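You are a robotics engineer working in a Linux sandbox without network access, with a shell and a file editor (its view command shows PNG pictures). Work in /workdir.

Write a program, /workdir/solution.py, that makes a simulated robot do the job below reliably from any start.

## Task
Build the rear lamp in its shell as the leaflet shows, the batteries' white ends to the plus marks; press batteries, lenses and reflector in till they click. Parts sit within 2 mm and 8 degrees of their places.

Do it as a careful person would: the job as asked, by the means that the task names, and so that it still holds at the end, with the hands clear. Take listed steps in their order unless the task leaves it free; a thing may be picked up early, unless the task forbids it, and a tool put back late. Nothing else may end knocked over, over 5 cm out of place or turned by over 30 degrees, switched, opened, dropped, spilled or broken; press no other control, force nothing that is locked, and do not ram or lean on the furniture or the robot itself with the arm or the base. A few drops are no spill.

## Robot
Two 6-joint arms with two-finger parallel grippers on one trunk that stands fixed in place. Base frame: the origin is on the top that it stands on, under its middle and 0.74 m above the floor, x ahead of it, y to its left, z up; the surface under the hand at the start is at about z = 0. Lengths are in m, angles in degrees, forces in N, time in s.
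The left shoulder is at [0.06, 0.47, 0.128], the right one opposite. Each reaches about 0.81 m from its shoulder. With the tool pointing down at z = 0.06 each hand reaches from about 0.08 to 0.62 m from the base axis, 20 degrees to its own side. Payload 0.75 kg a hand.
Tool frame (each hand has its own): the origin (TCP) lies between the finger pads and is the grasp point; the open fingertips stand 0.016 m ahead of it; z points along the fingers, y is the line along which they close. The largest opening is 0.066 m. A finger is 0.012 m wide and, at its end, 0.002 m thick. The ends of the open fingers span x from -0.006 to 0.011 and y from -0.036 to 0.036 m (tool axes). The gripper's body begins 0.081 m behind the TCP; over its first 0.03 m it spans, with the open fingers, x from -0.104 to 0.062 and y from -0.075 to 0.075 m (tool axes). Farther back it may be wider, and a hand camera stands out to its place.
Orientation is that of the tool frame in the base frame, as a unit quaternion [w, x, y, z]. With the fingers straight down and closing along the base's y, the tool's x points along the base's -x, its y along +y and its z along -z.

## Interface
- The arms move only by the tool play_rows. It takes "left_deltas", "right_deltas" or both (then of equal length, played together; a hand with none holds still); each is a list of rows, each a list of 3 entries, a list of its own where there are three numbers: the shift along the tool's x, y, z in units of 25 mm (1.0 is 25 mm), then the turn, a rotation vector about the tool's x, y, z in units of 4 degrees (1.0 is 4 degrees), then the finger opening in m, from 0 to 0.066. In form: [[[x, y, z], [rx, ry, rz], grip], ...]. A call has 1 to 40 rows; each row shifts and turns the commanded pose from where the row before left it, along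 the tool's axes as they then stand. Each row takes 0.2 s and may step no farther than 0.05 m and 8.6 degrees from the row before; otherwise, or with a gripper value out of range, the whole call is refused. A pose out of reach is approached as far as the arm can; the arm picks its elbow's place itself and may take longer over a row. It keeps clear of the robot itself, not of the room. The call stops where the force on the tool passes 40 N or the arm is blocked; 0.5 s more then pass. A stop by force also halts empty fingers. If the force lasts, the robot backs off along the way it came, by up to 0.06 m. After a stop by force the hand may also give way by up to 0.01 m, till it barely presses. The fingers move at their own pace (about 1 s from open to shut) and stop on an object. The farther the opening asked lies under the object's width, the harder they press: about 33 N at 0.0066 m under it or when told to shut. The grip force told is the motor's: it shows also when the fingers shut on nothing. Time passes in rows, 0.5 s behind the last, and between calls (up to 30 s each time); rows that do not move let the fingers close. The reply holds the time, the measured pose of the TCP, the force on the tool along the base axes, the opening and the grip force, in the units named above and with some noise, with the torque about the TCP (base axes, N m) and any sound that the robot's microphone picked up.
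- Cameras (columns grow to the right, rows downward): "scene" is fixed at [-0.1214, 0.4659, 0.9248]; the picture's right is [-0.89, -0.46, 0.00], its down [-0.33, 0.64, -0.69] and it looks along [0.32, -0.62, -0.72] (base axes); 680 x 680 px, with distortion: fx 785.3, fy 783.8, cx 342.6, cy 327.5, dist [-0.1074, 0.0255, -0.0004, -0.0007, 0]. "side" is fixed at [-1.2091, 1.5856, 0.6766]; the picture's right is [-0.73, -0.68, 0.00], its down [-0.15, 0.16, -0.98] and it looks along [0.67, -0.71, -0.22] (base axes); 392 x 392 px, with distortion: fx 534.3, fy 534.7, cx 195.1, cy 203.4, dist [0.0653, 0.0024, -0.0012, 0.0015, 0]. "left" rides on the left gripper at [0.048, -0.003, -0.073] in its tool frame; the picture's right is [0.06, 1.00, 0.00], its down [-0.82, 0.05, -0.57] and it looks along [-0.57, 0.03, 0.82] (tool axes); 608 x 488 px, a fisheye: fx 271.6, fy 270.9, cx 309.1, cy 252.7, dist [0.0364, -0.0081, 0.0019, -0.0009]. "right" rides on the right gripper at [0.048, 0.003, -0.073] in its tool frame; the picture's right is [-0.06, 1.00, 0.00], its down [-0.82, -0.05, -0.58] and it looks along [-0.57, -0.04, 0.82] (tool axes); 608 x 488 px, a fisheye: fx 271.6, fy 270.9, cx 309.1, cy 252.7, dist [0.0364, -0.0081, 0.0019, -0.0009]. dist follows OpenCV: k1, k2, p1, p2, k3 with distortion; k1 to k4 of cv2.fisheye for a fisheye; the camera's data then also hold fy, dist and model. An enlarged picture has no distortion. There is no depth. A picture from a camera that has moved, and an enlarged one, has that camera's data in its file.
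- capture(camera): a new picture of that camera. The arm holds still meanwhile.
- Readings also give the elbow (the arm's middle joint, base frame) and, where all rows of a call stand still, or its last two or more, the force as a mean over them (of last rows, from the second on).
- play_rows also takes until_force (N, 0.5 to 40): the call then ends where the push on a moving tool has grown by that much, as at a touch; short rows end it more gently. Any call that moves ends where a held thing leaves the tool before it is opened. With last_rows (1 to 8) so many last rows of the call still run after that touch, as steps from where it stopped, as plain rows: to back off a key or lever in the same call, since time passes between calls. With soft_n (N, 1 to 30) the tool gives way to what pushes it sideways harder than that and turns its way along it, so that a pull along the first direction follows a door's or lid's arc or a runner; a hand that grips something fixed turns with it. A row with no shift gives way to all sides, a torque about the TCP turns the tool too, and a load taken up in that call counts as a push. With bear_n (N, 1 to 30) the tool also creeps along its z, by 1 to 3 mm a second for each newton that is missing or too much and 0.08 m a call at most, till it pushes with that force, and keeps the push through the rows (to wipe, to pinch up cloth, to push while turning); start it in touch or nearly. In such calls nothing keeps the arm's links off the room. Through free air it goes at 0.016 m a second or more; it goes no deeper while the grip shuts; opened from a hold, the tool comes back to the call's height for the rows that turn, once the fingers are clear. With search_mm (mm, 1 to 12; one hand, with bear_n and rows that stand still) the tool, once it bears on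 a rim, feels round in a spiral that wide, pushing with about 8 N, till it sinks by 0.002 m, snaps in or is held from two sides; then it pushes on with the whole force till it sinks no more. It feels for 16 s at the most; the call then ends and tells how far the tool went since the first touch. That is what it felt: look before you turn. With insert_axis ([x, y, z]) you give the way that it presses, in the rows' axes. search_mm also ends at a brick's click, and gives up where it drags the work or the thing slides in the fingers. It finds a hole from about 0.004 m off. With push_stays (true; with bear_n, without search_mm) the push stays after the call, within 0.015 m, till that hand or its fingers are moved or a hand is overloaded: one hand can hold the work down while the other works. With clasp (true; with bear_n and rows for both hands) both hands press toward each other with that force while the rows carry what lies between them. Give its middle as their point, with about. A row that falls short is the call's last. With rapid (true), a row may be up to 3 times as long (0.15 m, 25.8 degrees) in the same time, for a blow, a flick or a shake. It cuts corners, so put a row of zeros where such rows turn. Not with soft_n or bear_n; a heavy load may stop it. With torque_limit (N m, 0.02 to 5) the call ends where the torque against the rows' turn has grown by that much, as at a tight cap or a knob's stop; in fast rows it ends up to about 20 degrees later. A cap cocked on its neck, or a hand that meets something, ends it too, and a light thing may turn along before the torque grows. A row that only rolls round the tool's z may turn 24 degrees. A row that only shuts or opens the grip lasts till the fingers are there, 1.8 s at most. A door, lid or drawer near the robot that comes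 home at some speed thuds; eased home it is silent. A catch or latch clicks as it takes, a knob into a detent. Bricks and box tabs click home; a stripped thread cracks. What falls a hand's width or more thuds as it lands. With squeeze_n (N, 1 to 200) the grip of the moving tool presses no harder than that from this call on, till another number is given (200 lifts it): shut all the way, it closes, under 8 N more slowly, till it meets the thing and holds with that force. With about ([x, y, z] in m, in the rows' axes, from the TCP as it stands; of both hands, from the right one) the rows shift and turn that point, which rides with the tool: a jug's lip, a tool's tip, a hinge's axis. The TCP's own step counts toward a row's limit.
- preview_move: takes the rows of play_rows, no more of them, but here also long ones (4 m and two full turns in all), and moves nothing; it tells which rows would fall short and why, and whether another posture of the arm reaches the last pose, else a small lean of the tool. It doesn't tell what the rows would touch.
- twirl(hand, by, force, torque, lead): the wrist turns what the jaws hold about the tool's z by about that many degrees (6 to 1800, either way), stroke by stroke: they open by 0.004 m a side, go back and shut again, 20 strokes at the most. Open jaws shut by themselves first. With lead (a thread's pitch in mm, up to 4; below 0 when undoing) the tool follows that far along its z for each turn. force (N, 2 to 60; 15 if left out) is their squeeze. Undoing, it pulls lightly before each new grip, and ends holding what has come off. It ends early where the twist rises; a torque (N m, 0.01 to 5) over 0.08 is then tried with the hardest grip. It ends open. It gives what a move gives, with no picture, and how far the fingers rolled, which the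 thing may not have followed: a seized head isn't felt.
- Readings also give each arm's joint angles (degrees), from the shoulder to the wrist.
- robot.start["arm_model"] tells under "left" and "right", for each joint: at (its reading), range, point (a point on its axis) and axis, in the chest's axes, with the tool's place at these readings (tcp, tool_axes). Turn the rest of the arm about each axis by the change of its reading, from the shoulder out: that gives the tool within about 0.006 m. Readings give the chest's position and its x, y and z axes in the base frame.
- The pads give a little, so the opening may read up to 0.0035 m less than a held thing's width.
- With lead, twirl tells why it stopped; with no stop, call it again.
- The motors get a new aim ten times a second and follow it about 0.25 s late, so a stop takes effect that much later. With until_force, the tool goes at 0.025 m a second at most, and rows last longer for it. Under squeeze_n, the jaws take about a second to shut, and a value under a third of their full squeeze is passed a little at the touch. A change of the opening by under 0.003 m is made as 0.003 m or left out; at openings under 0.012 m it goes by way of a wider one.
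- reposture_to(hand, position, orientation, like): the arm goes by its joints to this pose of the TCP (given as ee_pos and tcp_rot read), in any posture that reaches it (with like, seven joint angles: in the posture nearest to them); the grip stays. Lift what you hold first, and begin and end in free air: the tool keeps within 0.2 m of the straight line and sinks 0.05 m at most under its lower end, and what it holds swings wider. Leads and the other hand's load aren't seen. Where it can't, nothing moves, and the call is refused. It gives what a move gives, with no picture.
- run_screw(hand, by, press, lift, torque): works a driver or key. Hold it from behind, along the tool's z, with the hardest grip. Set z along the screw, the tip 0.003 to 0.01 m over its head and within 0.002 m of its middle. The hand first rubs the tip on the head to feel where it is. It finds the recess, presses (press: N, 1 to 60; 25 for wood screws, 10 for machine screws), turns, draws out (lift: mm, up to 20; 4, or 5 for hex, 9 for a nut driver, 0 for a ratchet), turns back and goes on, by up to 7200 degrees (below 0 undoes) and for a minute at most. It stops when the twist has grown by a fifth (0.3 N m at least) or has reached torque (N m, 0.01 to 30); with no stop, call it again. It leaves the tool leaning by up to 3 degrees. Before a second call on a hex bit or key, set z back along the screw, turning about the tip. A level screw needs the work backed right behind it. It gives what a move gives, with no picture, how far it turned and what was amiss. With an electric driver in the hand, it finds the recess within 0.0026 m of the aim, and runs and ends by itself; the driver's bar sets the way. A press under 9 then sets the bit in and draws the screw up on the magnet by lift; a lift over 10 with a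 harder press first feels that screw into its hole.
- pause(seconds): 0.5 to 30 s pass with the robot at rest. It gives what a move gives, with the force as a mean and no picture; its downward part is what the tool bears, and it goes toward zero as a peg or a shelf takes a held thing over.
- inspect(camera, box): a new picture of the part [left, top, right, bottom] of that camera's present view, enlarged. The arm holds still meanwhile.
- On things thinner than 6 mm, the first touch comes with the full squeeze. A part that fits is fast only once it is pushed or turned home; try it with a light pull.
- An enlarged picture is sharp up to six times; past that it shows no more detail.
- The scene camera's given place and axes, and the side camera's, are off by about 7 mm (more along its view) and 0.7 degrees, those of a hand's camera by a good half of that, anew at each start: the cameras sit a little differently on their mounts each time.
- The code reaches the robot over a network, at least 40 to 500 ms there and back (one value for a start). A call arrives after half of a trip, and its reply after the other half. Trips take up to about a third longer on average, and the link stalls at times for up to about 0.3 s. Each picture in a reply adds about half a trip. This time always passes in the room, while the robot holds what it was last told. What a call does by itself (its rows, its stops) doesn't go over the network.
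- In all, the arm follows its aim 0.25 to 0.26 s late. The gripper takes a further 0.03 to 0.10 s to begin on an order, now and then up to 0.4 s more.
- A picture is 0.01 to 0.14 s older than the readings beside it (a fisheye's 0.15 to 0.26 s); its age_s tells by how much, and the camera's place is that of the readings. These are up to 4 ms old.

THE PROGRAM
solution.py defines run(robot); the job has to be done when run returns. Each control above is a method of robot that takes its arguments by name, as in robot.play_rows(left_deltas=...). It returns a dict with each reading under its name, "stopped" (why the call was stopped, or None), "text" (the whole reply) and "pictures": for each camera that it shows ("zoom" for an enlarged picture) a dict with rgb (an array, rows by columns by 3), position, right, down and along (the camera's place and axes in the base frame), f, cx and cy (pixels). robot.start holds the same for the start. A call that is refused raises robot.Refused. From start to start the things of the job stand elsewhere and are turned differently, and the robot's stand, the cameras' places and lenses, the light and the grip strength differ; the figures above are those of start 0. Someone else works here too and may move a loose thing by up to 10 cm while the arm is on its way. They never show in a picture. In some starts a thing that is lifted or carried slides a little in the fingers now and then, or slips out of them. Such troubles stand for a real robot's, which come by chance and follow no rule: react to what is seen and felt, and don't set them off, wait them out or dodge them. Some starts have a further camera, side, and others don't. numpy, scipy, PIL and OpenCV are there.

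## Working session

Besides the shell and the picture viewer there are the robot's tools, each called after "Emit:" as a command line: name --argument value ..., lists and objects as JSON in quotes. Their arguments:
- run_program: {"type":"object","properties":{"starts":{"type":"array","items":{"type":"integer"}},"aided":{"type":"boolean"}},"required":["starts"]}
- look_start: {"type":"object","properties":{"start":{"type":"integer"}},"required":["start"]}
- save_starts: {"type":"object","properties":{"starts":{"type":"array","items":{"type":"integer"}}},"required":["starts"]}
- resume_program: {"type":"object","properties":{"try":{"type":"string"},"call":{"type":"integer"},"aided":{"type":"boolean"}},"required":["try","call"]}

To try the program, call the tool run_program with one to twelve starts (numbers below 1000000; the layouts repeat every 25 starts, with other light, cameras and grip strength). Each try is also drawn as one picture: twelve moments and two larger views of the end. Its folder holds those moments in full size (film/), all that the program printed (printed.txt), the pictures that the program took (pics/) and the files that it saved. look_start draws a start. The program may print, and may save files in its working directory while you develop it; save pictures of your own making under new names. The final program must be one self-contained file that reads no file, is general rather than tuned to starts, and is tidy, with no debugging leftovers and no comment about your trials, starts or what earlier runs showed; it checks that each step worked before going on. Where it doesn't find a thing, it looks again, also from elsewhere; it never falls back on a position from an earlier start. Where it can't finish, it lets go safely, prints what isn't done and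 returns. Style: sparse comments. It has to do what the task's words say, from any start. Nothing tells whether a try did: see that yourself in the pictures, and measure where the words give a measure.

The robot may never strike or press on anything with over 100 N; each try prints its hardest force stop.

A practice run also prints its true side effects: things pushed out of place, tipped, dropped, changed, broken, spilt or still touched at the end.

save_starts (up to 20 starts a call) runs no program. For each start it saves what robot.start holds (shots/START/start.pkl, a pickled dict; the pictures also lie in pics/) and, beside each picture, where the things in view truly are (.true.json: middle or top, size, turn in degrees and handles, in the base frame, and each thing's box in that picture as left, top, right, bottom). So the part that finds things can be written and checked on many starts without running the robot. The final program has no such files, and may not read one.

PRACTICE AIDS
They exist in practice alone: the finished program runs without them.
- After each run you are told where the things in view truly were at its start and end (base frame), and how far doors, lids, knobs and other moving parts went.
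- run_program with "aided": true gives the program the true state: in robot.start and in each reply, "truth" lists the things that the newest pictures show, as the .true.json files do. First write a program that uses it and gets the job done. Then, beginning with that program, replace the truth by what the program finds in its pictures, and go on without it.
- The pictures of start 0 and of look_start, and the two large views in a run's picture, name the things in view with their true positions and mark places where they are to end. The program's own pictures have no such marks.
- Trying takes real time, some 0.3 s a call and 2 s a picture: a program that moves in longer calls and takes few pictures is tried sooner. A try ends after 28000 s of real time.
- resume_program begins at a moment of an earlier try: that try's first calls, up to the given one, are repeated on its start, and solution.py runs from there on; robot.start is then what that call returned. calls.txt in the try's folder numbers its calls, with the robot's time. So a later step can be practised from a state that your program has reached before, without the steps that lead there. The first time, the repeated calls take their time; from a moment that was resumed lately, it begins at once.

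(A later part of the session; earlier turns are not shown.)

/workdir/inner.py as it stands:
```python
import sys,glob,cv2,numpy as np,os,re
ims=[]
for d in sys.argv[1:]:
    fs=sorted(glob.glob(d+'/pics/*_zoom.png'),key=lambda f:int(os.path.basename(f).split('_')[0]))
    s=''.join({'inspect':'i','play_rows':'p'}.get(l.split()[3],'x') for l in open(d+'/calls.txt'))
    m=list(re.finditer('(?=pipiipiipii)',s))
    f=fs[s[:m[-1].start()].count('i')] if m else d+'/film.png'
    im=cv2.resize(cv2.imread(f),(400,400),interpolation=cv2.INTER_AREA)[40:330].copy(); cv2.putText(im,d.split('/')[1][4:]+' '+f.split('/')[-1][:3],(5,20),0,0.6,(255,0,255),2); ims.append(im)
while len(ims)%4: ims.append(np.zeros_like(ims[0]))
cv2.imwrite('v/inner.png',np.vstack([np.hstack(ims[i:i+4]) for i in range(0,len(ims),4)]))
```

View /workdir/v/a.png

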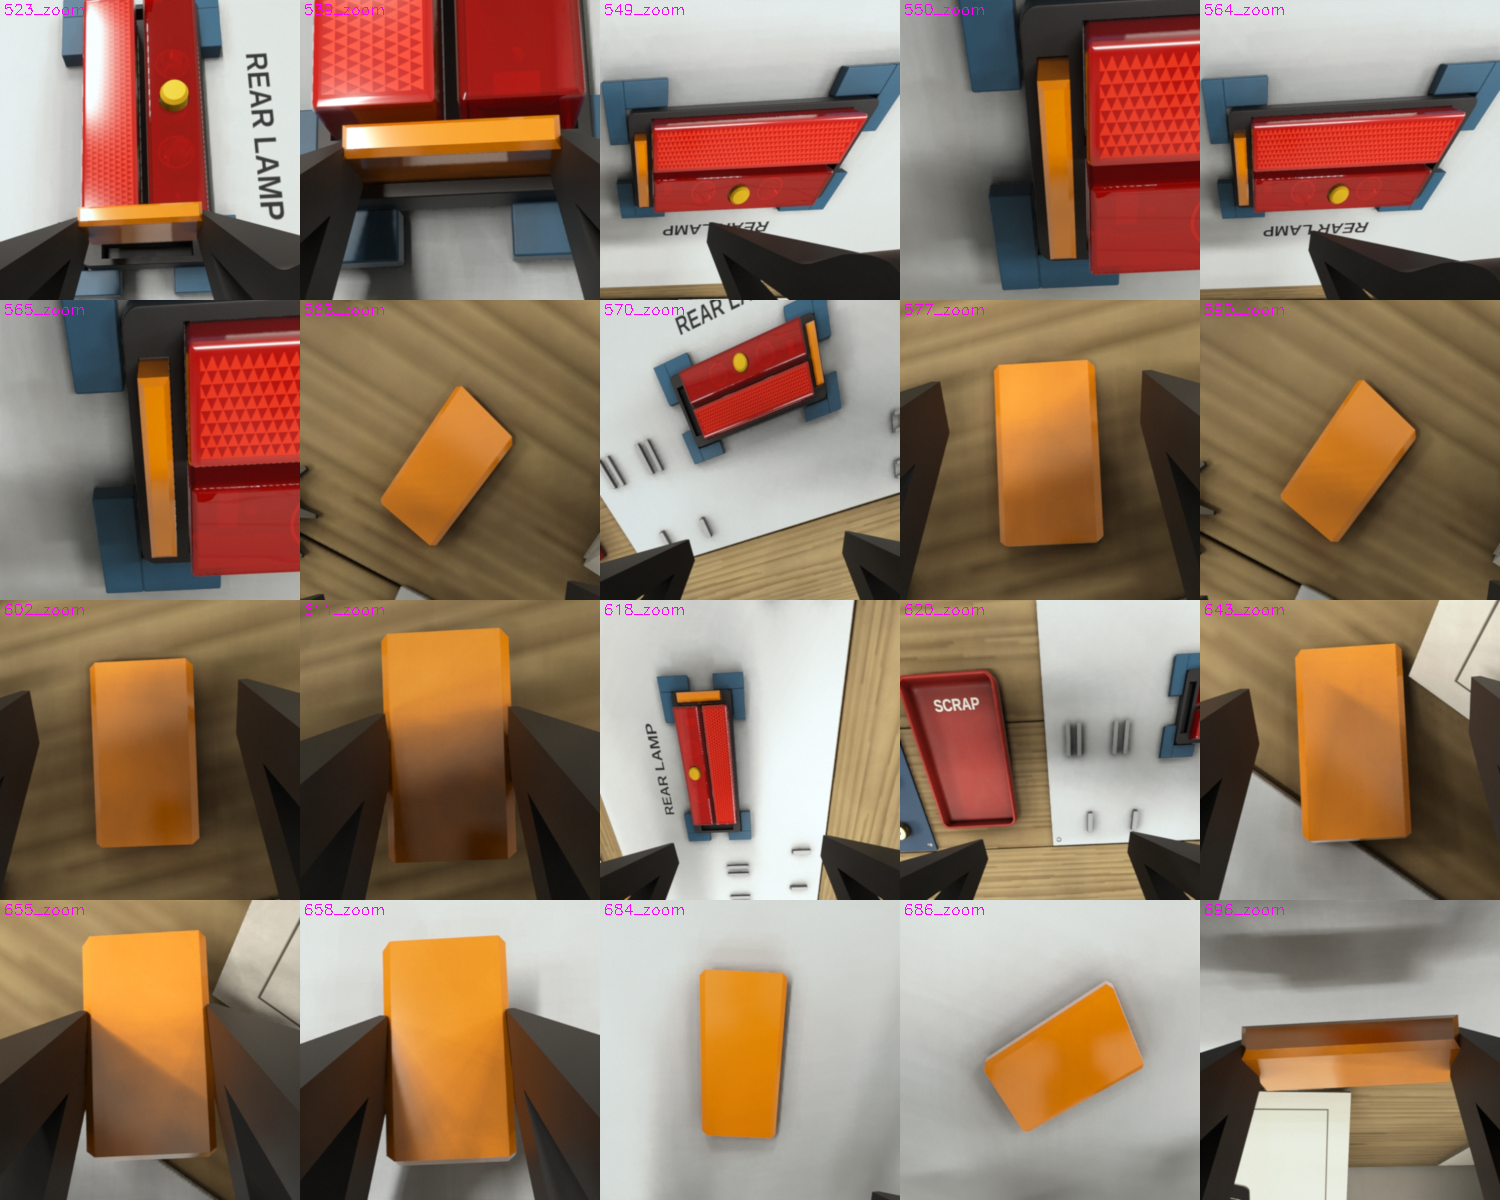

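Emit:
run_program --starts '[299,300,301,302,303,304,330,306,307,308,334,310]'

```text
start 299: the program ran to its end; ended at 889 s after 520 calls; force stops 0; side effects: none; picture: runs/099_start299/film.png
truly, at the start (base frame, m): circuit board middle [0.207, -0.04, 0.016], turned -79.0 degrees; mirror cup middle [0.316, -0.423, 0.005], turned -172.0 degrees; mirror cup middle [0.407, -0.322, 0.009], turned 80.0 degrees; lamp button middle [0.274, -0.171, 0.01], turned -75.0 degrees; battery middle [0.341, -0.349, 0.009], turned -117.0 degrees; side lens middle [0.143, -0.106, 0.003], turned 126.0 degrees; battery middle [0.292, -0.362, 0.009], turned -98.0 degrees; side lens middle [0.125, -0.217, 0.003], turned -126.0 degrees; lamp lens middle [0.233, -0.271, 0.015], turned 146.0 degrees; reflector middle [0.424, -0.219, 0.015], turned 127.0 degrees; lamp shell middle [0.33, -0.21, 0.012], turned -90.0 degrees; new jockey wheel middle [0.238, 0.355, 0.015], turned -90.0 degrees; leaflet middle [0.61, -0.288, 0.133], turned -85.0 degrees; cage plate middle [0.44, 0.222, 0.014], turned -90.0 degrees; new jockey wheel middle [0.238, 0.27, 0.015], turned -90.0 degrees; leaflet middle [0.629, 0.25, 0.133], turned -90.0 degrees
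truly, at the end (base frame, m): circuit board middle [0.345, -0.21, 0.018], turned -90.0 degrees; mirror cup middle [0.345, -0.232, 0.019], turned 127.0 degrees; mirror cup middle [0.345, -0.188, 0.019], turned 35.0 degrees; lamp button middle [0.344, -0.21, 0.027], turned -106.0 degrees; battery middle [0.317, -0.234, 0.017], turned -90.0 degrees; side lens middle [0.331, -0.148, 0.018], turned 90.0 degrees; battery middle [0.317, -0.185, 0.016], turned -90.0 degrees; side lens middle [0.331, -0.271, 0.018], turned -90.0 degrees; lamp lens middle [0.344, -0.209, 0.018], turned -90.0 degrees; reflector middle [0.317, -0.209, 0.018], turned 90.0 degrees; lamp shell middle [0.331, -0.209, 0.012], turned -90.0 degrees; new jockey wheel middle [0.238, 0.355, 0.015], turned -90.0 degrees; leaflet middle [0.61, -0.288, 0.133], turned -85.0 degrees; cage plate middle [0.44, 0.222, 0.014], turned -90.0 degrees; new jockey wheel middle [0.238, 0.27, 0.015], turned -90.0 degrees; leaflet middle [0.629, 0.25, 0.133], turned -90.0 degrees
The rear lamp is built.

start 300: the program ran to its end; ended at 892 s after 513 calls; force stops 0; side effects: none; picture: runs/099_start300/film.png
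truly, at the start (base frame, m): circuit board middle [0.253, -0.012, 0.013], turned -26.0 degrees; mirror cup middle [0.438, -0.322, 0.009], turned 26.0 degrees; mirror cup middle [0.179, -0.326, 0.005], turned 88.0 degrees; lamp button middle [0.076, -0.182, 0.006], turned -29.0 degrees; battery middle [0.219, -0.313, 0.009], turned -84.0 degrees; side lens middle [0.474, -0.04, 0.006], turned 0.0 degrees; battery middle [0.353, -0.329, 0.009], turned -89.0 degrees; side lens middle [0.298, -0.357, 0.007], turned -84.0 degrees; lamp lens middle [0.385, -0.08, 0.015], turned -17.0 degrees; reflector middle [0.146, -0.24, 0.011], turned -67.0 degrees; scrap tray middle [0.295, 0.082, 0.011], turned -90.0 degrees; thumb nut middle [0.277, 0.188, 0.013], turned -90.0 degrees; worn jockey wheel middle [0.47, 0.053, 0.003], turned -90.0 degrees; lamp shell middle [0.33, -0.21, 0.012], turned -90.0 degrees; thumb nut middle [0.222, 0.188, 0.013], turned -90.0 degrees; worn jockey wheel middle [0.47, 0.115, 0.003], turned -90.0 degrees
truly, at the end (base frame, m): circuit board middle [0.345, -0.209, 0.018], turned -90.0 degrees; mirror cup middle [0.345, -0.187, 0.019], turned -33.0 degrees; mirror cup middle [0.344, -0.231, 0.019], turned -60.0 degrees; lamp button middle [0.345, -0.209, 0.027], turned 31.0 degrees; battery middle [0.317, -0.234, 0.016], turned -90.0 degrees; side lens middle [0.331, -0.271, 0.018], turned -90.0 degrees; battery middle [0.317, -0.185, 0.016], turned -90.0 degrees; side lens middle [0.331, -0.148, 0.018], turned 90.0 degrees; lamp lens middle [0.344, -0.209, 0.018], turned -90.0 degrees; reflector middle [0.317, -0.209, 0.018], turned 90.0 degrees; new jockey wheel middle [0.238, 0.355, 0.015], turned -90.0 degrees; lamp shell middle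 [0.331, -0.209, 0.012], turned -90.0 degrees; new jockey wheel middle [0.238, 0.27, 0.015], turned -90.0 degrees; thumb nut middle [0.277, 0.188, 0.013], turned -90.0 degrees; thumb nut middle [0.222, 0.188, 0.013], turned -90.0 degrees; cage plate middle [0.44, 0.222, 0.014], turned -90.0 degrees
The rear lamp is built.

start 301: the program ran to its end; ended at 898 s after 487 calls; force stops 0; side effects: none; picture: runs/099_start301/film.png
truly, at the start (base frame, m): circuit board middle [0.189, -0.067, 0.01], turned -119.0 degrees; mirror cup middle [0.458, -0.401, 0.009], turned 3.0 degrees; mirror cup middle [0.389, -0.329, 0.009], turned 46.0 degrees; lamp button middle [0.367, -0.384, 0.01], turned 140.0 degrees; battery middle [0.334, -0.344, 0.009], turned -82.0 degrees; side lens middle [0.36, 0.001, 0.006], turned 90.0 degrees; battery middle [0.249, -0.269, 0.009], turned -81.0 degrees; side lens middle [0.264, -0.064, 0.007], turned 0.0 degrees; lamp lens middle [0.19, -0.161, 0.015], turned -168.0 degrees; reflector middle [0.3, -0.459, 0.013], turned 100.0 degrees; new jockey wheel middle [0.238, 0.355, 0.015], turned -90.0 degrees; cage plate middle [0.44, 0.222, 0.014], turned -90.0 degrees; new jockey wheel middle [0.238, 0.27, 0.015], turned -90.0 degrees; lamp shell middle [0.33, -0.21, 0.012], turned -90.0 degrees; leaflet middle [0.629, 0.25, 0.133], turned -90.0 degrees; thumb nut middle [0.277, 0.188, 0.013], turned -90.0 degrees
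truly, at the end (base frame, m): circuit board middle [0.344, -0.209, 0.018], turned -90.0 degrees; mirror cup middle [0.344, -0.188, 0.019], turned 137.0 degrees; mirror cup middle [0.344, -0.231, 0.019], turned -43.0 degrees; lamp button middle [0.344, -0.209, 0.027], turned -100.0 degrees; battery middle [0.316, -0.185, 0.016], turned -89.0 degrees; side lens middle [0.33, -0.148, 0.018], turned 90.0 degrees; battery middle [0.317, -0.234, 0.016], turned -90.0 degrees; side lens middle [0.33, -0.271, 0.018], turned -90.0 degrees; lamp lens middle [0.344, -0.21, 0.018], turned -90.0 degrees; reflector middle [0.317, -0.21, 0.018], turned -90.0 degrees; lamp shell middle [0.33, -0.21, 0.012], turned -90.0 degrees; new jockey wheel middle [0.238, 0.355, 0.015], turned -90.0 degrees; cage plate middle [0.44, 0.222, 0.014], turned -90.0 degrees; new jockey wheel middle [0.238, 0.27, 0.015], turned -90.0 degrees; leaflet middle [0.629, 0.25, 0.133], turned -90.0 degrees; leaflet middle [0.613, -0.245, 0.133], turned -95.0 degrees
The rear lamp is built.

start 302: the program ran to its end; ended at 1052 s after 584 calls; force stops 0; side effects: none; picture: runs/099_start302/film.png
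truly, at the start (base frame, m): circuit board middle [0.082, -0.211, 0.006], turned 137.0 degrees; mirror cup middle [0.443, -0.344, 0.009], turned -110.0 degrees; mirror cup middle [0.283, -0.39, 0.009], turned 85.0 degrees; lamp button middle [0.26, -0.136, 0.01], turned -77.0 degrees; battery middle [0.218, -0.355, 0.014], turned -90.0 degrees; side lens middle [0.254, -0.024, 0.007], turned -104.0 degrees; battery middle [0.373, -0.366, 0.009], turned -92.0 degrees; side lens middle [0.418, -0.226, 0.007], turned 38.0 degrees; lamp lens middle [0.128, -0.045, 0.011], turned 144.0 degrees; reflector middle [0.413, -0.091, 0.015], turned 117.0 degrees; new jockey wheel middle [0.238, 0.355, 0.015], turned -90.0 degrees; cage plate middle [0.44, 0.222, 0.014], turned -90.0 degrees; new jockey wheel middle [0.238, 0.27, 0.015], turned -90.0 degrees; leaflet middle [0.629, 0.25, 0.133], turned -90.0 degrees; thumb nut middle [0.277, 0.188, 0.013], turned -90.0 degrees; sixteen-tooth cog middle [0.168, 0.71, 0.021], turned -90.0 degrees
truly, at the end (base frame, m): circuit board middle [0.344, -0.21, 0.018], turned -90.0 degrees; mirror cup middle [0.344, -0.232, 0.019], turned 16.0 degrees; mirror cup middle [0.344, -0.188, 0.019], turned 159.0 degrees; lamp button middle [0.344, -0.21, 0.027], turned -17.0 degrees; battery middle [0.317, -0.185, 0.016], turned -90.0 degrees; side lens middle [0.331, -0.148, 0.018], turned 90.0 degrees; battery middle [0.317, -0.234, 0.016], turned -89.0 degrees; side lens middle [0.331, -0.271, 0.018], turned -90.0 degrees; lamp lens middle [0.344, -0.209, 0.018], turned -90.0 degrees; reflector middle [0.317, -0.209, 0.018], turned -90.0 degrees; lamp shell middle [0.331, -0.209, 0.012], turned -90.0 degrees; new jockey wheel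 middle [0.238, 0.355, 0.015], turned -90.0 degrees; cage plate middle [0.44, 0.222, 0.014], turned -90.0 degrees; new jockey wheel middle [0.238, 0.27, 0.015], turned -90.0 degrees; leaflet middle [0.603, -0.259, 0.133], turned -97.0 degrees; leaflet middle [0.629, 0.25, 0.133], turned -90.0 degrees
The rear lamp is built.

start 303: the program ran to its end; ended at 1076 s after 621 calls; force stops 0; side effects: none; picture: runs/099_start303/film.png
truly, at the start (base frame, m): circuit board middle [0.217, -0.177, 0.01], turned 11.0 degrees; mirror cup middle [0.272, -0.503, 0.005], turned -94.0 degrees; mirror cup middle [0.14, -0.242, 0.005], turned 171.0 degrees; lamp button middle [0.176, -0.027, 0.006], turned 91.0 degrees; battery middle [0.218, -0.355, 0.014], turned -90.0 degrees; side lens middle [0.096, -0.131, 0.003], turned -174.0 degrees; battery middle [0.257, -0.247, 0.009], turned -119.0 degrees; side lens middle [0.245, -0.119, 0.007], turned -3.0 degrees; lamp lens middle [0.431, 0.021, 0.016], turned -139.0 degrees; reflector middle [0.38, -0.41, 0.015], turned -63.0 degrees; new jockey wheel middle [0.238, 0.355, 0.015], turned -90.0 degrees; lamp shell middle [0.33, -0.21, 0.012], turned -90.0 degrees; cage plate middle [0.44, 0.222, 0.014], turned -90.0 degrees; new jockey wheel middle [0.238, 0.27, 0.015], turned -90.0 degrees; leaflet middle [0.629, 0.25, 0.133], turned -90.0 degrees; folded orange t-shirt middle [0.122, -0.713, 0.052], turned -180.0 degrees
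truly, at the end (base frame, m): circuit board middle [0.344, -0.209, 0.018], turned -90.0 degrees; lamp button middle [0.345, -0.209, 0.027], turned 105.0 degrees; battery middle [0.317, -0.185, 0.017], turned -90.0 degrees; side lens middle [0.331, -0.148, 0.018], turned 90.0 degrees; battery middle [0.317, -0.234, 0.017], turned -90.0 degrees; side lens middle [0.331, -0.271, 0.018], turned -90.0 degrees; lamp lens middle [0.344, -0.209, 0.018], turned 90.0 degrees; reflector middle [0.317, -0.209, 0.018], turned 90.0 degrees; lamp shell middle [0.331, -0.209, 0.012], turned -90.0 degrees; new jockey wheel middle [0.238, 0.355, 0.015], turned -90.0 degrees; leaflet middle [0.605, -0.224, 0.133], turned -87.0 degrees; cage plate middle [0.44, 0.222, 0.014], turned -90.0 degrees; new jockey wheel middle [0.238, 0.27, 0.015], turned -90.0 degrees; leaflet middle [0.629, 0.25, 0.133], turned -90.0 degrees; thumb nut middle [0.277, 0.188, 0.013], turned -90.0 degrees; sixteen-tooth cog middle [0.168, 0.71, 0.021], turned -90.0 degrees
The rear lamp is built.

start 304: the program ran to its end; ended at 965 s after 550 calls; force stops 0; side effects: none; picture: runs/099_start304/film.png
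truly, at the start (base frame, m): circuit board middle [0.232, -0.092, 0.018], turned 78.0 degrees; mirror cup middle [0.128, -0.049, 0.005], turned -144.0 degrees; mirror cup middle [0.136, -0.097, 0.005], turned 41.0 degrees; lamp button middle [0.413, -0.373, 0.01], turned -170.0 degrees; battery middle [0.22, -0.287, 0.009], turned -99.0 degrees; side lens middle [0.428, -0.178, 0.007], turned -60.0 degrees; battery middle [0.262, -0.355, 0.014], turned -90.0 degrees; side lens middle [0.419, -0.319, 0.007], turned 28.0 degrees; lamp lens middle [0.393, -0.033, 0.015], turned 40.0 degrees; reflector middle [0.345, -0.376, 0.015], turned 58.0 degrees; new jockey wheel middle [0.238, 0.355, 0.015], turned -90.0 degrees; lamp shell middle [0.33, -0.21, 0.012], turned -90.0 degrees; cage plate middle [0.44, 0.222, 0.014], turned -90.0 degrees; new jockey wheel middle [0.238, 0.27, 0.015], turned -90.0 degrees; leaflet middle [0.629, 0.25, 0.133], turned -90.0 degrees; leaflet middle [0.607, -0.235, 0.133], turned -86.0 degrees
truly, at the end (base frame, m): circuit board middle [0.344, -0.21, 0.018], turned -90.0 degrees; lamp button middle [0.344, -0.21, 0.027], turned -171.0 degrees; battery middle [0.317, -0.234, 0.016], turned -89.0 degrees; side lens middle [0.33, -0.148, 0.018], turned 90.0 degrees; battery middle [0.317, -0.185, 0.016], turned -90.0 degrees; side lens middle [0.33, -0.271, 0.018], turned -90.0 degrees; lamp lens middle [0.344, -0.21, 0.018], turned 90.0 degrees; reflector middle [0.317, -0.21, 0.018], turned 90.0 degrees; lamp shell middle [0.33, -0.21, 0.012], turned -90.0 degrees; new jockey wheel middle [0.238, 0.355, 0.015], turned -90.0 degrees; leaflet middle [0.607, -0.235, 0.133], turned -86.0 degrees; cage plate middle [0.44, 0.222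, 0.014], turned -90.0 degrees; new jockey wheel middle [0.238, 0.27, 0.015], turned -90.0 degrees; leaflet middle [0.629, 0.25, 0.133], turned -90.0 degrees; thumb nut middle [0.277, 0.188, 0.013], turned -90.0 degrees; sixteen-tooth cog middle [0.168, 0.71, 0.021], turned -90.0 degrees
The rear lamp is built.

start 330: the program ran to its end; ended at 1028 s after 594 calls; force stops 0; side effects: none; picture: runs/099_start330/film.png
truly, at the start (base frame, m): circuit board middle [0.229, -0.167, 0.01], turned -24.0 degrees; mirror cup middle [0.135, -0.376, 0.005], turned 42.0 degrees; mirror cup middle [0.354, -0.359, 0.009], turned 85.0 degrees; lamp button middle [0.425, -0.157, 0.01], turned 107.0 degrees; battery middle [0.239, -0.281, 0.009], turned -68.0 degrees; side lens middle [0.094, -0.117, 0.003], turned 32.0 degrees; battery middle [0.279, -0.346, 0.009], turned -88.0 degrees; side lens middle [0.4, -0.33, 0.007], turned 157.0 degrees; lamp lens middle [0.373, -0.044, 0.015], turned -53.0 degrees; reflector middle [0.394, -0.442, 0.014], turned 56.0 degrees; new jockey wheel middle [0.238, 0.355, 0.015], turned -90.0 degrees; cage plate middle [0.44, 0.222, 0.014], turned -90.0 degrees; new jockey wheel middle [0.238, 0.27, 0.015], turned -90.0 degrees; leaflet middle [0.629, 0.25, 0.133], turned -90.0 degrees; lamp shell middle [0.33, -0.21, 0.012], turned -90.0 degrees; thumb nut middle [0.277, 0.188, 0.013], turned -90.0 degrees
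truly, at the end (base frame, m): circuit board middle [0.344, -0.21, 0.018], turned -90.0 degrees; mirror cup middle [0.344, -0.232, 0.019], turned -107.0 degrees; mirror cup middle [0.344, -0.188, 0.019], turned 55.0 degrees; lamp button middle [0.344, -0.21, 0.027], turned 77.0 degrees; battery middle [0.317, -0.185, 0.017], turned -90.0 degrees; side lens middle [0.33, -0.148, 0.018], turned 90.0 degrees; battery middle [0.317, -0.234, 0.017], turned -90.0 degrees; side lens middle [0.33, -0.271, 0.018], turned -90.0 degrees; lamp lens middle [0.344, -0.21, 0.018], turned -90.0 degrees; reflector middle [0.317, -0.21, 0.018], turned -90.0 degrees; lamp shell middle [0.33, -0.21, 0.012], turned -90.0 degrees; new jockey wheel middle [0.238, 0.355, 0.015], turned -90.0 degrees; cage plate middle [0.44, 0.222, 0.014], turned -90.0 degrees; new jockey wheel middle [0.238, 0.27, 0.015], turned -90.0 degrees; leaflet middle [0.629, 0.25, 0.133], turned -90.0 degrees; leaflet middle [0.61, -0.262, 0.133], turned -91.0 degrees
The rear lamp is built.

start 306: the program ran to its end; ended at 916 s after 561 calls; force stops 0; side effects: none; picture: runs/099_start306/film.png
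truly, at the start (base frame, m): circuit board middle [0.205, -0.034, 0.01], turned 38.0 degrees; mirror cup middle [0.391, -0.229, 0.009], turned -144.0 degrees; mirror cup middle [0.122, -0.089, 0.005], turned 42.0 degrees; lamp button middle [0.245, -0.326, 0.01], turned -89.0 degrees; battery middle [0.218, -0.364, 0.014], turned -90.0 degrees; side lens middle [0.259, -0.256, 0.007], turned 61.0 degrees; battery middle [0.315, -0.363, 0.009], turned -113.0 degrees; side lens middle [0.261, -0.187, 0.007], turned 42.0 degrees; lamp lens middle [0.419, -0.131, 0.015], turned -95.0 degrees; reflector middle [0.051, -0.276, 0.011], turned 97.0 degrees; new jockey wheel middle [0.238, 0.355, 0.015], turned -90.0 degrees; cage plate middle [0.44, 0.222, 0.014], turned -90.0 degrees; new jockey wheel middle [0.238, 0.27, 0.015], turned -90.0 degrees; lamp shell middle [0.33, -0.21, 0.012], turned -90.0 degrees; leaflet middle [0.629, 0.25, 0.133], turned -90.0 degrees; leaflet middle [0.586, -0.268, 0.133], turned -89.0 degrees
truly, at the end (base frame, m): circuit board middle [0.344, -0.21, 0.018], turned -90.0 degrees; lamp button middle [0.345, -0.21, 0.027], turned -179.0 degrees; side lens middle [0.33, -0.148, 0.018], turned 90.0 degrees; battery middle [0.317, -0.234, 0.016], turned -90.0 degrees; side lens middle [0.33, -0.271, 0.018], turned -90.0 degrees; lamp lens middle [0.344, -0.21, 0.018], turned 90.0 degrees; reflector middle [0.317, -0.21, 0.018], turned -90.0 degrees; lamp shell middle [0.33, -0.21, 0.012], turned -90.0 degrees; leaflet middle [0.586, -0.268, 0.133], turned -89.0 degrees; new jockey wheel middle [0.238, 0.355, 0.015], turned -90.0 degrees; cage plate middle [0.44, 0.222, 0.014], turned -90.0 degrees; new jockey wheel middle [0.238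, 0.27, 0.015], turned -90.0 degrees; leaflet middle [0.629, 0.25, 0.133], turned -90.0 degrees; thumb nut middle [0.277, 0.188, 0.013], turned -90.0 degrees; sixteen-tooth cog middle [0.168, 0.71, 0.021], turned -90.0 degrees; thumb nut middle [0.222, 0.188, 0.013], turned -90.0 degrees
The rear lamp is built.

start 307: the program ran to its end; ended at 812 s after 475 calls; force stops 0; side effects: none; picture: runs/099_start307/film.png
truly, at the start (base frame, m): circuit board middle [0.387, -0.064, 0.01], turned -7.0 degrees; mirror cup middle [0.38, -0.106, 0.009], turned 36.0 degrees; mirror cup middle [0.348, -0.389, 0.009], turned 172.0 degrees; lamp button middle [0.399, -0.14, 0.01], turned 58.0 degrees; battery middle [0.218, -0.355, 0.014], turned -90.0 degrees; side lens middle [0.369, -0.332, 0.007], turned 118.0 degrees; battery middle [0.25, -0.243, 0.009], turned -55.0 degrees; side lens middle [0.202, -0.157, 0.007], turned -151.0 degrees; lamp lens middle [0.078, -0.189, 0.011], turned 107.0 degrees; reflector middle [0.44, -0.24, 0.015], turned 52.0 degrees; lamp shell middle [0.33, -0.21, 0.012], turned -90.0 degrees; new jockey wheel middle [0.238, 0.355, 0.015], turned -90.0 degrees; cage plate middle [0.44, 0.222, 0.014], turned -90.0 degrees; new jockey wheel middle [0.238, 0.27, 0.015], turned -90.0 degrees; leaflet middle [0.629, 0.25, 0.133], turned -90.0 degrees; thumb nut middle [0.277, 0.188, 0.013], turned -90.0 degrees
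truly, at the end (base frame, m): circuit board middle [0.344, -0.209, 0.018], turned -90.0 degrees; mirror cup middle [0.345, -0.231, 0.019], turned 16.0 degrees; mirror cup middle [0.345, -0.187, 0.019], turned 156.0 degrees; lamp button middle [0.345, -0.209, 0.027], turned -167.0 degrees; battery middle [0.317, -0.185, 0.017], turned -90.0 degrees; side lens middle [0.331, -0.271, 0.018], turned -90.0 degrees; battery middle [0.317, -0.234, 0.016], turned -90.0 degrees; side lens middle [0.331, -0.148, 0.018], turned 90.0 degrees; lamp lens middle [0.344, -0.209, 0.018], turned 90.0 degrees; reflector middle [0.317, -0.209, 0.018], turned 90.0 degrees; lamp shell middle [0.331, -0.209, 0.012], turned -90.0 degrees; new jockey wheel middle [0.238, 0.355, 0.015], turned -90.0 degrees; leaflet middle [0.633, -0.221, 0.133], turned -89.0 degrees; cage plate middle [0.44, 0.222, 0.014], turned -90.0 degrees; new jockey wheel middle [0.238, 0.27, 0.015], turned -90.0 degrees; leaflet middle [0.629, 0.25, 0.133], turned -90.0 degrees
The rear lamp is built.

start 308: the program ran to its end; ended at 1147 s after 671 calls; force stops 0; side effects: none; picture: runs/099_start308/film.png
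truly, at the start (base frame, m): circuit board middle [0.106, -0.172, 0.006], turned 168.0 degrees; mirror cup middle [0.229, -0.358, 0.009], turned 55.0 degrees; mirror cup middle [0.396, 0.071, 0.005], turned -45.0 degrees; lamp button middle [0.255, -0.097, 0.01], turned 28.0 degrees; battery middle [0.237, -0.292, 0.009], turned -89.0 degrees; side lens middle [0.251, -0.216, 0.007], turned 19.0 degrees; battery middle [0.278, -0.367, 0.009], turned -90.0 degrees; side lens middle [0.131, -0.05, 0.003], turned -120.0 degrees; lamp lens middle [0.425, -0.38, 0.015], turned 81.0 degrees; reflector middle [0.108, -0.312, 0.011], turned 114.0 degrees; lamp shell middle [0.33, -0.21, 0.012], turned -90.0 degrees; new jockey wheel middle [0.238, 0.355, 0.015], turned -90.0 degrees; leaflet middle [0.613, -0.219, 0.133], turned -87.0 degrees; cage plate middle [0.44, 0.222, 0.014], turned -90.0 degrees; new jockey wheel middle [0.238, 0.27, 0.015], turned -90.0 degrees; leaflet middle [0.629, 0.25, 0.133], turned -90.0 degrees
truly, at the end (base frame, m): mirror cup middle [0.344, -0.231, 0.019], turned -15.0 degrees; lamp button middle [0.345, -0.21, 0.027], turned -39.0 degrees; battery middle [0.317, -0.234, 0.017], turned -90.0 degrees; side lens middle [0.331, -0.271, 0.018], turned -90.0 degrees; side lens middle [0.331, -0.148, 0.018], turned 90.0 degrees; lamp lens middle [0.344, -0.209, 0.018], turned 90.0 degrees; reflector middle [0.317, -0.209, 0.018], turned -90.0 degrees; lamp shell middle [0.331, -0.209, 0.012], turned -90.0 degrees; new jockey wheel middle [0.238, 0.355, 0.015], turned -90.0 degrees; leaflet middle [0.613, -0.219, 0.133], turned -87.0 degrees; cage plate middle [0.44, 0.222, 0.014], turned -90.0 degrees; new jockey wheel middle [0.238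, 0.27, 0.015], turned -90.0 degrees; leaflet middle [0.629, 0.25, 0.133], turned -90.0 degrees; thumb nut middle [0.277, 0.188, 0.013], turned -90.0 degrees; sixteen-tooth cog middle [0.168, 0.71, 0.021], turned -90.0 degrees; thumb nut middle [0.222, 0.188, 0.013], turned -90.0 degrees
The rear lamp is built.

start 334: the program ran to its end; ended at 1109 s after 627 calls; force stops 0; side effects: none; picture: runs/099_start334/film.png
truly, at the start (base frame, m): circuit board middle [0.328, -0.042, 0.016], turned 18.0 degrees; mirror cup middle [0.232, -0.223, 0.009], turned 35.0 degrees; mirror cup middle [0.139, -0.028, 0.005], turned 45.0 degrees; lamp button middle [0.158, -0.191, 0.006], turned 143.0 degrees; battery middle [0.238, -0.288, 0.009], turned -71.0 degrees; side lens middle [0.403, -0.125, 0.007], turned -151.0 degrees; battery middle [0.277, -0.369, 0.009], turned -82.0 degrees; side lens middle [0.123, -0.112, 0.003], turned -107.0 degrees; lamp lens middle [0.086, -0.235, 0.011], turned 81.0 degrees; reflector middle [0.41, -0.462, 0.013], turned 85.0 degrees; new jockey wheel middle [0.238, 0.355, 0.015], turned -90.0 degrees; cage plate middle [0.44, 0.222, 0.014], turned -90.0 degrees; new jockey wheel middle [0.238, 0.27, 0.015], turned -90.0 degrees; leaflet middle [0.629, 0.25, 0.133], turned -90.0 degrees; thumb nut middle [0.277, 0.188, 0.013], turned -90.0 degrees; sixteen-tooth cog middle [0.168, 0.71, 0.021], turned -90.0 degrees
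truly, at the end (base frame, m): circuit board middle [0.344, -0.21, 0.018], turned -90.0 degrees; mirror cup middle [0.344, -0.188, 0.019], turned 18.0 degrees; mirror cup middle [0.344, -0.231, 0.019], turned 45.0 degrees; lamp button middle [0.344, -0.209, 0.027], turned 172.0 degrees; battery middle [0.316, -0.185, 0.017], turned -90.0 degrees; side lens middle [0.33, -0.271, 0.018], turned -90.0 degrees; side lens middle [0.33, -0.148, 0.018], turned 90.0 degrees; lamp lens middle [0.344, -0.209, 0.018], turned 90.0 degrees; reflector middle [0.316, -0.209, 0.018], turned 90.0 degrees; lamp shell middle [0.33, -0.209, 0.012], turned -90.0 degrees; new jockey wheel middle [0.238, 0.355, 0.015], turned -90.0 degrees; cage plate middle [0.44, 0.222, 0.014], turned -90.0 degrees; new jockey wheel middle [0.238, 0.27, 0.015], turned -90.0 degrees; leaflet middle [0.629, 0.25, 0.133], turned -90.0 degrees; thumb nut middle [0.277, 0.188, 0.013], turned -90.0 degrees; leaflet middle [0.616, -0.218, 0.133], turned -92.0 degrees
The rear lamp is built.

start 310: the program ran to its end; ended at 949 s after 585 calls; force stops 0; side effects: none; picture: runs/099_start310/film.png
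truly, at the start (base frame, m): circuit board middle [0.12, -0.191, 0.006], turned 111.0 degrees; mirror cup middle [0.271, -0.291, 0.009], turned 74.0 degrees; mirror cup middle [0.395, 0.027, 0.005], turned -150.0 degrees; lamp button middle [0.083, -0.117, 0.006], turned -107.0 degrees; battery middle [0.235, -0.329, 0.009], turned -92.0 degrees; side lens middle [0.431, -0.218, 0.007], turned 21.0 degrees; battery middle [0.262, -0.355, 0.014], turned -90.0 degrees; side lens middle [0.429, -0.069, 0.007], turned -76.0 degrees; lamp lens middle [0.26, -0.209, 0.015], turned -77.0 degrees; reflector middle [0.371, -0.384, 0.015], turned -51.0 degrees; new jockey wheel middle [0.238, 0.355, 0.015], turned -90.0 degrees; lamp shell middle [0.33, -0.21, 0.012], turned -90.0 degrees; cage plate middle [0.44, 0.222, 0.014], turned -90.0 degrees; new jockey wheel middle [0.238, 0.27, 0.015], turned -90.0 degrees; leaflet middle [0.629, 0.25, 0.133], turned -90.0 degrees; leaflet middle [0.598, -0.297, 0.133], turned -93.0 degrees
truly, at the end (base frame, m): circuit board middle [0.344, -0.209, 0.018], turned -90.0 degrees; mirror cup middle [0.345, -0.187, 0.019], turned 43.0 degrees; mirror cup middle [0.345, -0.231, 0.019], turned -150.0 degrees; lamp button middle [0.345, -0.209, 0.027], turned -77.0 degrees; battery middle [0.317, -0.234, 0.016], turned -90.0 degrees; side lens middle [0.33, -0.271, 0.018], turned -90.0 degrees; battery middle [0.317, -0.185, 0.016], turned -90.0 degrees; side lens middle [0.33, -0.148, 0.018], turned 90.0 degrees; lamp lens middle [0.344, -0.21, 0.018], turned -90.0 degrees; reflector middle [0.317, -0.21, 0.018], turned -90.0 degrees; lamp shell middle [0.33, -0.21, 0.012], turned -90.0 degrees; new jockey wheel middle [0.238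, 0.355, 0.015], turned -90.0 degrees; leaflet middle [0.598, -0.297, 0.133], turned -93.0 degrees; cage plate middle [0.44, 0.222, 0.014], turned -90.0 degrees; new jockey wheel middle [0.238, 0.27, 0.015], turned -90.0 degrees; leaflet middle [0.629, 0.25, 0.133], turned -90.0 degrees
The rear lamp is built.
```

```bash
cd /workdir; python3 inner.py runs/099_start*; python3 - <<'P'
import cv2,glob,os,numpy as np
ims=[]
for s in ('098_start287','098_start292','099_start303','099_start304','099_start306','099_start308'):
    fs=sorted(glob.glob(f'runs/{s}/pics/*_zoom.png'),key=lambda f:int(os.path.basename(f).split('_')[0]))
    im=cv2.imread(fs[-2]); im=(255*(im/255.)**0.7).astype(np.uint8); im=cv2.resize(im,(520,520),interpolation=cv2.INTER_AREA)
    cv2.putText(im,s[4:],(5,22),0,0.7,(255,0,255),2); ims.append(im)
cv2.imwrite('v/a.png',np.vstack([np.hstack(ims[:3]),np.hstack(ims[3:])]))
P
cmp solution.py old/final7.py && echo same; grep -n "#" solution.py | grep -v "^[0-9]*:# ---" | cut -c1-170; sed -n 1,25p solution.py; grep -n "open(\|pickle\|truth\|import " solution.py | grep -v "arm.open(\|def open"
```

```text
same
21:# For each joint: a middling angle, the lag from friction, the droop, the least step worth making, and N m a degree.
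29:# The hand's shape, measured from the point between its fingertips.
40:# The height to travel at, and the places on the bench to look at.
200:        # Seen edge on, rings fall onto one line, which must not outweigh the rest.
486:    size: tuple           # half its length and width, its lowest and highest z
487:    colour: str           # None for a mirror
488:    patch: tuple          # half sizes of its coloured patch from above
489:    fold: int             # the turn about z after which it is the same
490:    rests: tuple          # directions that may point up as it lies, the usual one first
491:    grasps: tuple         # the first is for fitting it, others only for taking it to a better place
492:    lean: float           # how far the hand may lean when it puts the part in
493:    entry: float          # how far above its seat it begins to engage
494:    hover: float = 21     # how far above its seat it is clear of all the other parts
495:    release: float = 0    # how far above its seat it is let go; below zero the fingers push it home
496:    press: tuple = None   # for a part that clicks: finger opening and turn to press on its top
497:    gap: float = 4.5      # how far the fingers can open in the shell
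553:# The blocks on the mat, from the fixture's middle: x, y, half length, half width and height.
560:OVER_CUPS = 16.5  # how far above its seat the lens's edge meets the cups' rims
566:    seat: np.ndarray      # in the shell's frame
567:    placed: bool = False  # a part has been left there
568:    sure: bool = False    # and has been seen or heard to sit right
570:    misses: int = 0       # how often the shell was not seen
882:    hold: np.ndarray = None  # the grip in the part's frame
883:    end: np.ndarray = None   # where the part goes
1382:    # ---- the shell
1470:    # ---- loose parts
1568:    # ---- handling
1722:    # ---- fitting
1787:            # A deep hold of the reflector ends higher, or a finger would wedge between it and the lens.
"""Builds the rear lamp with the right arm, guided by its hand camera.

Edge models of the shell and the parts are fitted to enlarged pictures. Views of the shell calibrate the arm; then each
part is found, measured in the fingers, set in, and checked by sight and by its click. Lengths are in mm, angles in degrees.
"""
import re
from contextlib import suppress
from dataclasses import dataclass
from itertools import chain, product

import cv2
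import numpy as np
from scipy import ndimage
from scipy.optimize import least_squares
from scipy.spatial import ConvexHull
from scipy.spatial.transform import Rotation

X, Y, Z = np.eye(3)
norm = np.linalg.norm

# For each joint: a middling angle, the lag from friction, the droop, the least step worth making, and N m a degree.
READY = np.array([0.0, -5, 95, 0, 90, 0])
PLAY = np.array([0.12, 0.72, 0.32, 0.14, 0.12, 0.15])
SAG = np.array([0, 0.8, -0.2, -0.4, 0.1, 0])
FINE = np.array([0.04, 0.05, 0.05, 0.08, 0.08, 0.15])
6:import re
7:from contextlib import suppress
8:from dataclasses import dataclass
9:from itertools import chain, product
11:import cv2
12:import numpy as np
13:from scipy import ndimage
14:from scipy.optimize import least_squares
15:from scipy.spatial import ConvexHull
16:from scipy.spatial.transform import Rotation
```

View /workdir/v/inner.png

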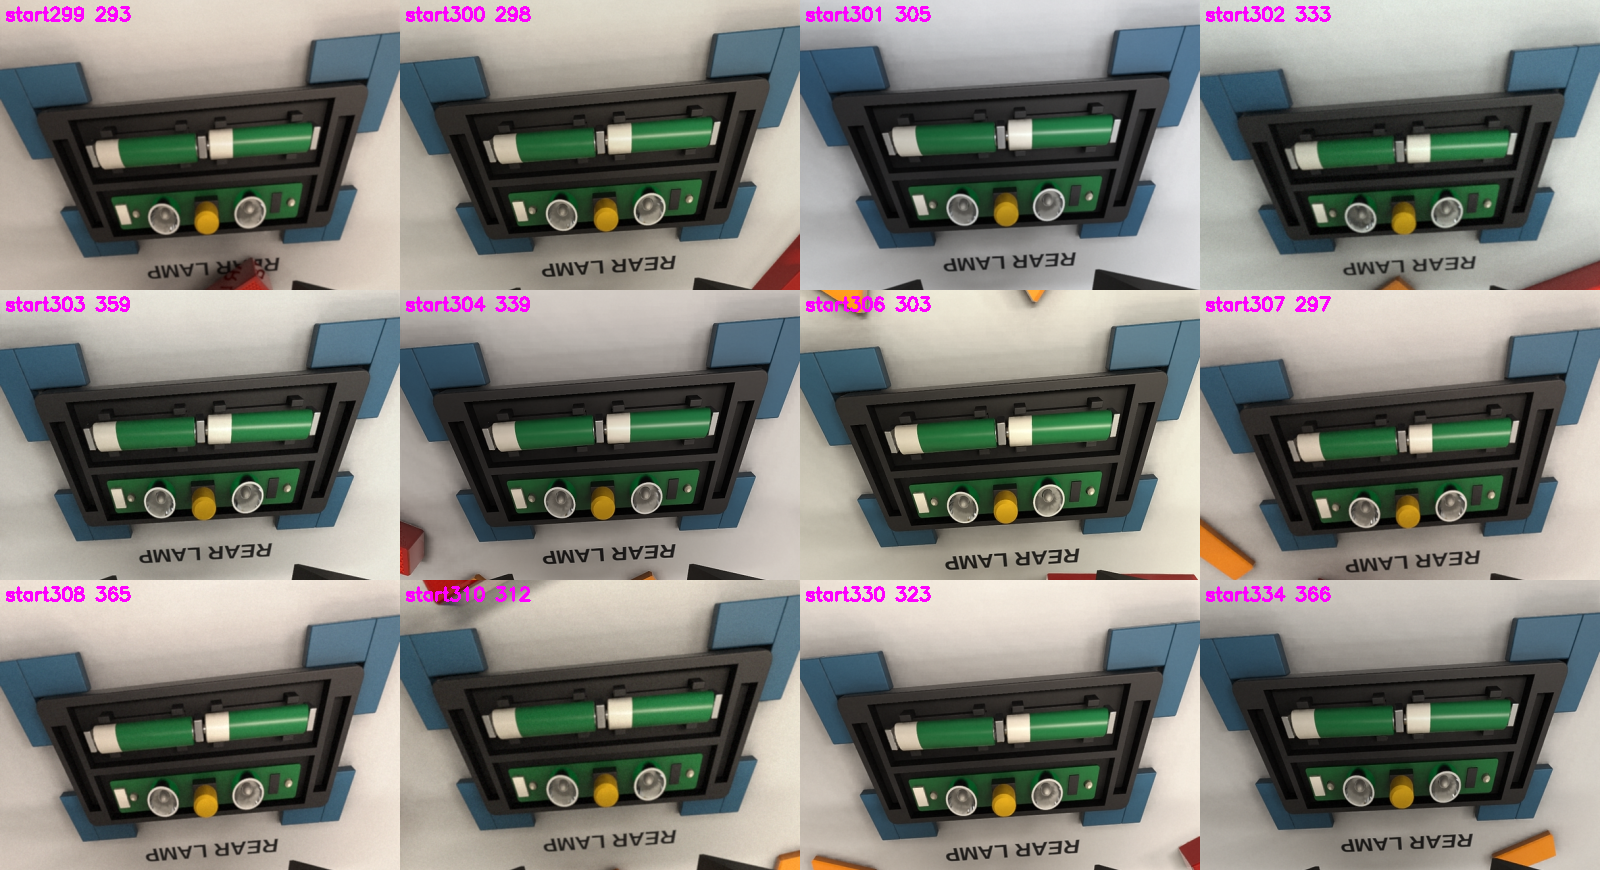

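View /workdir/v/a.png

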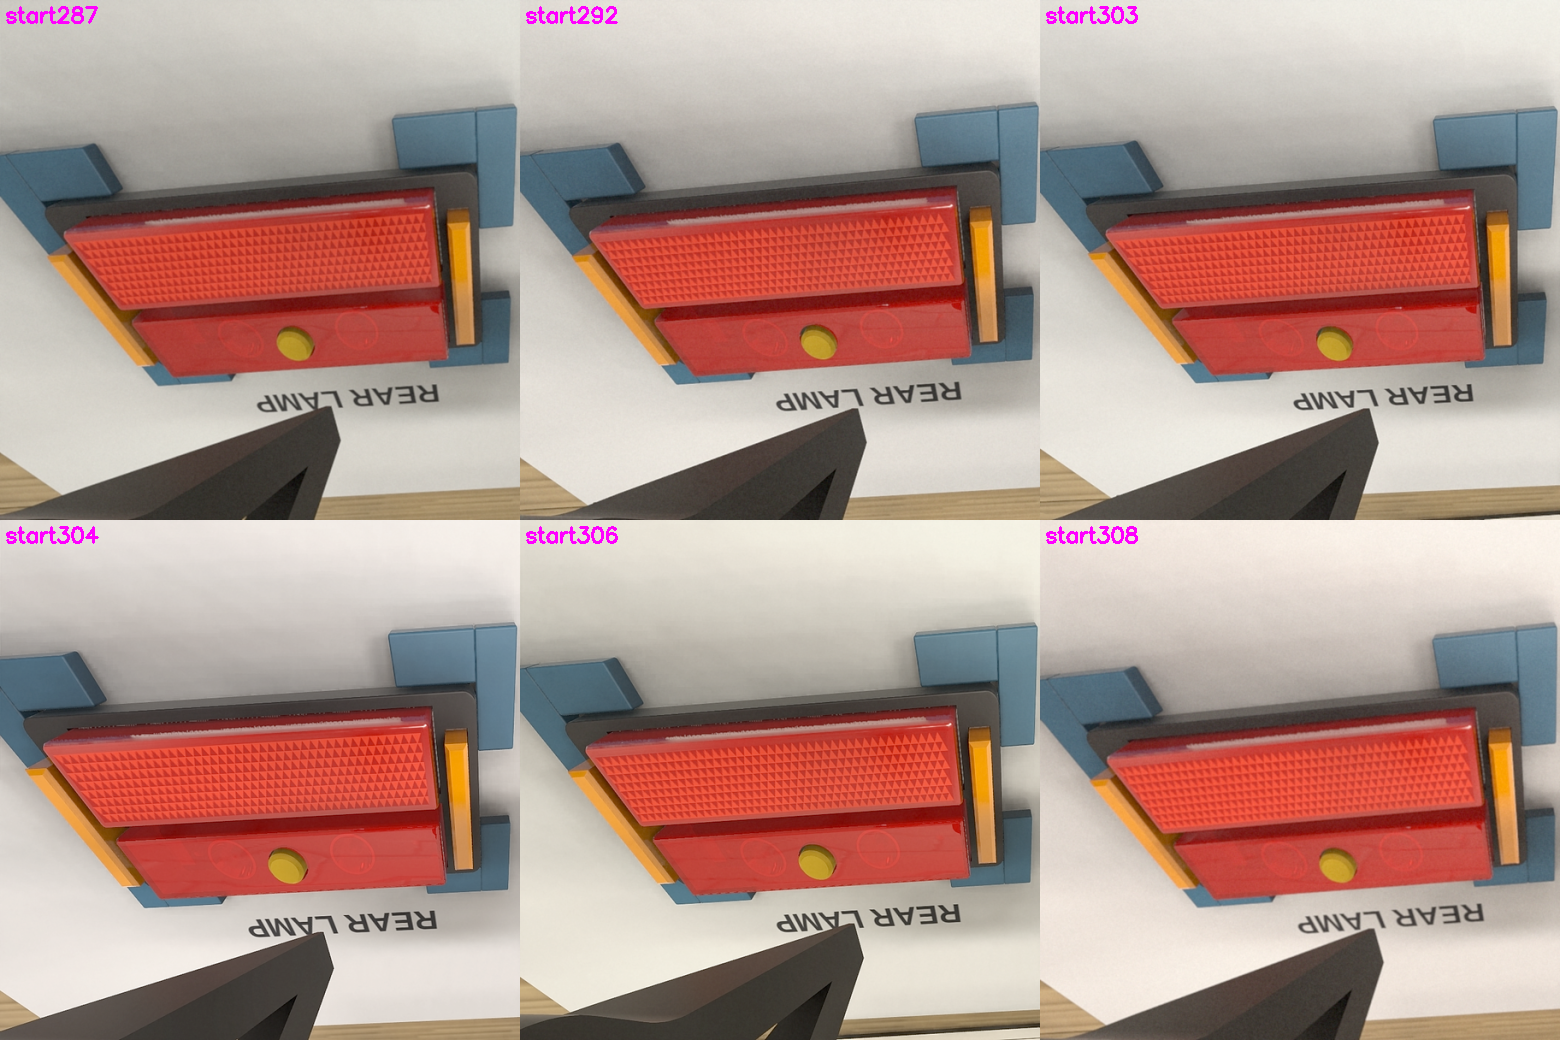

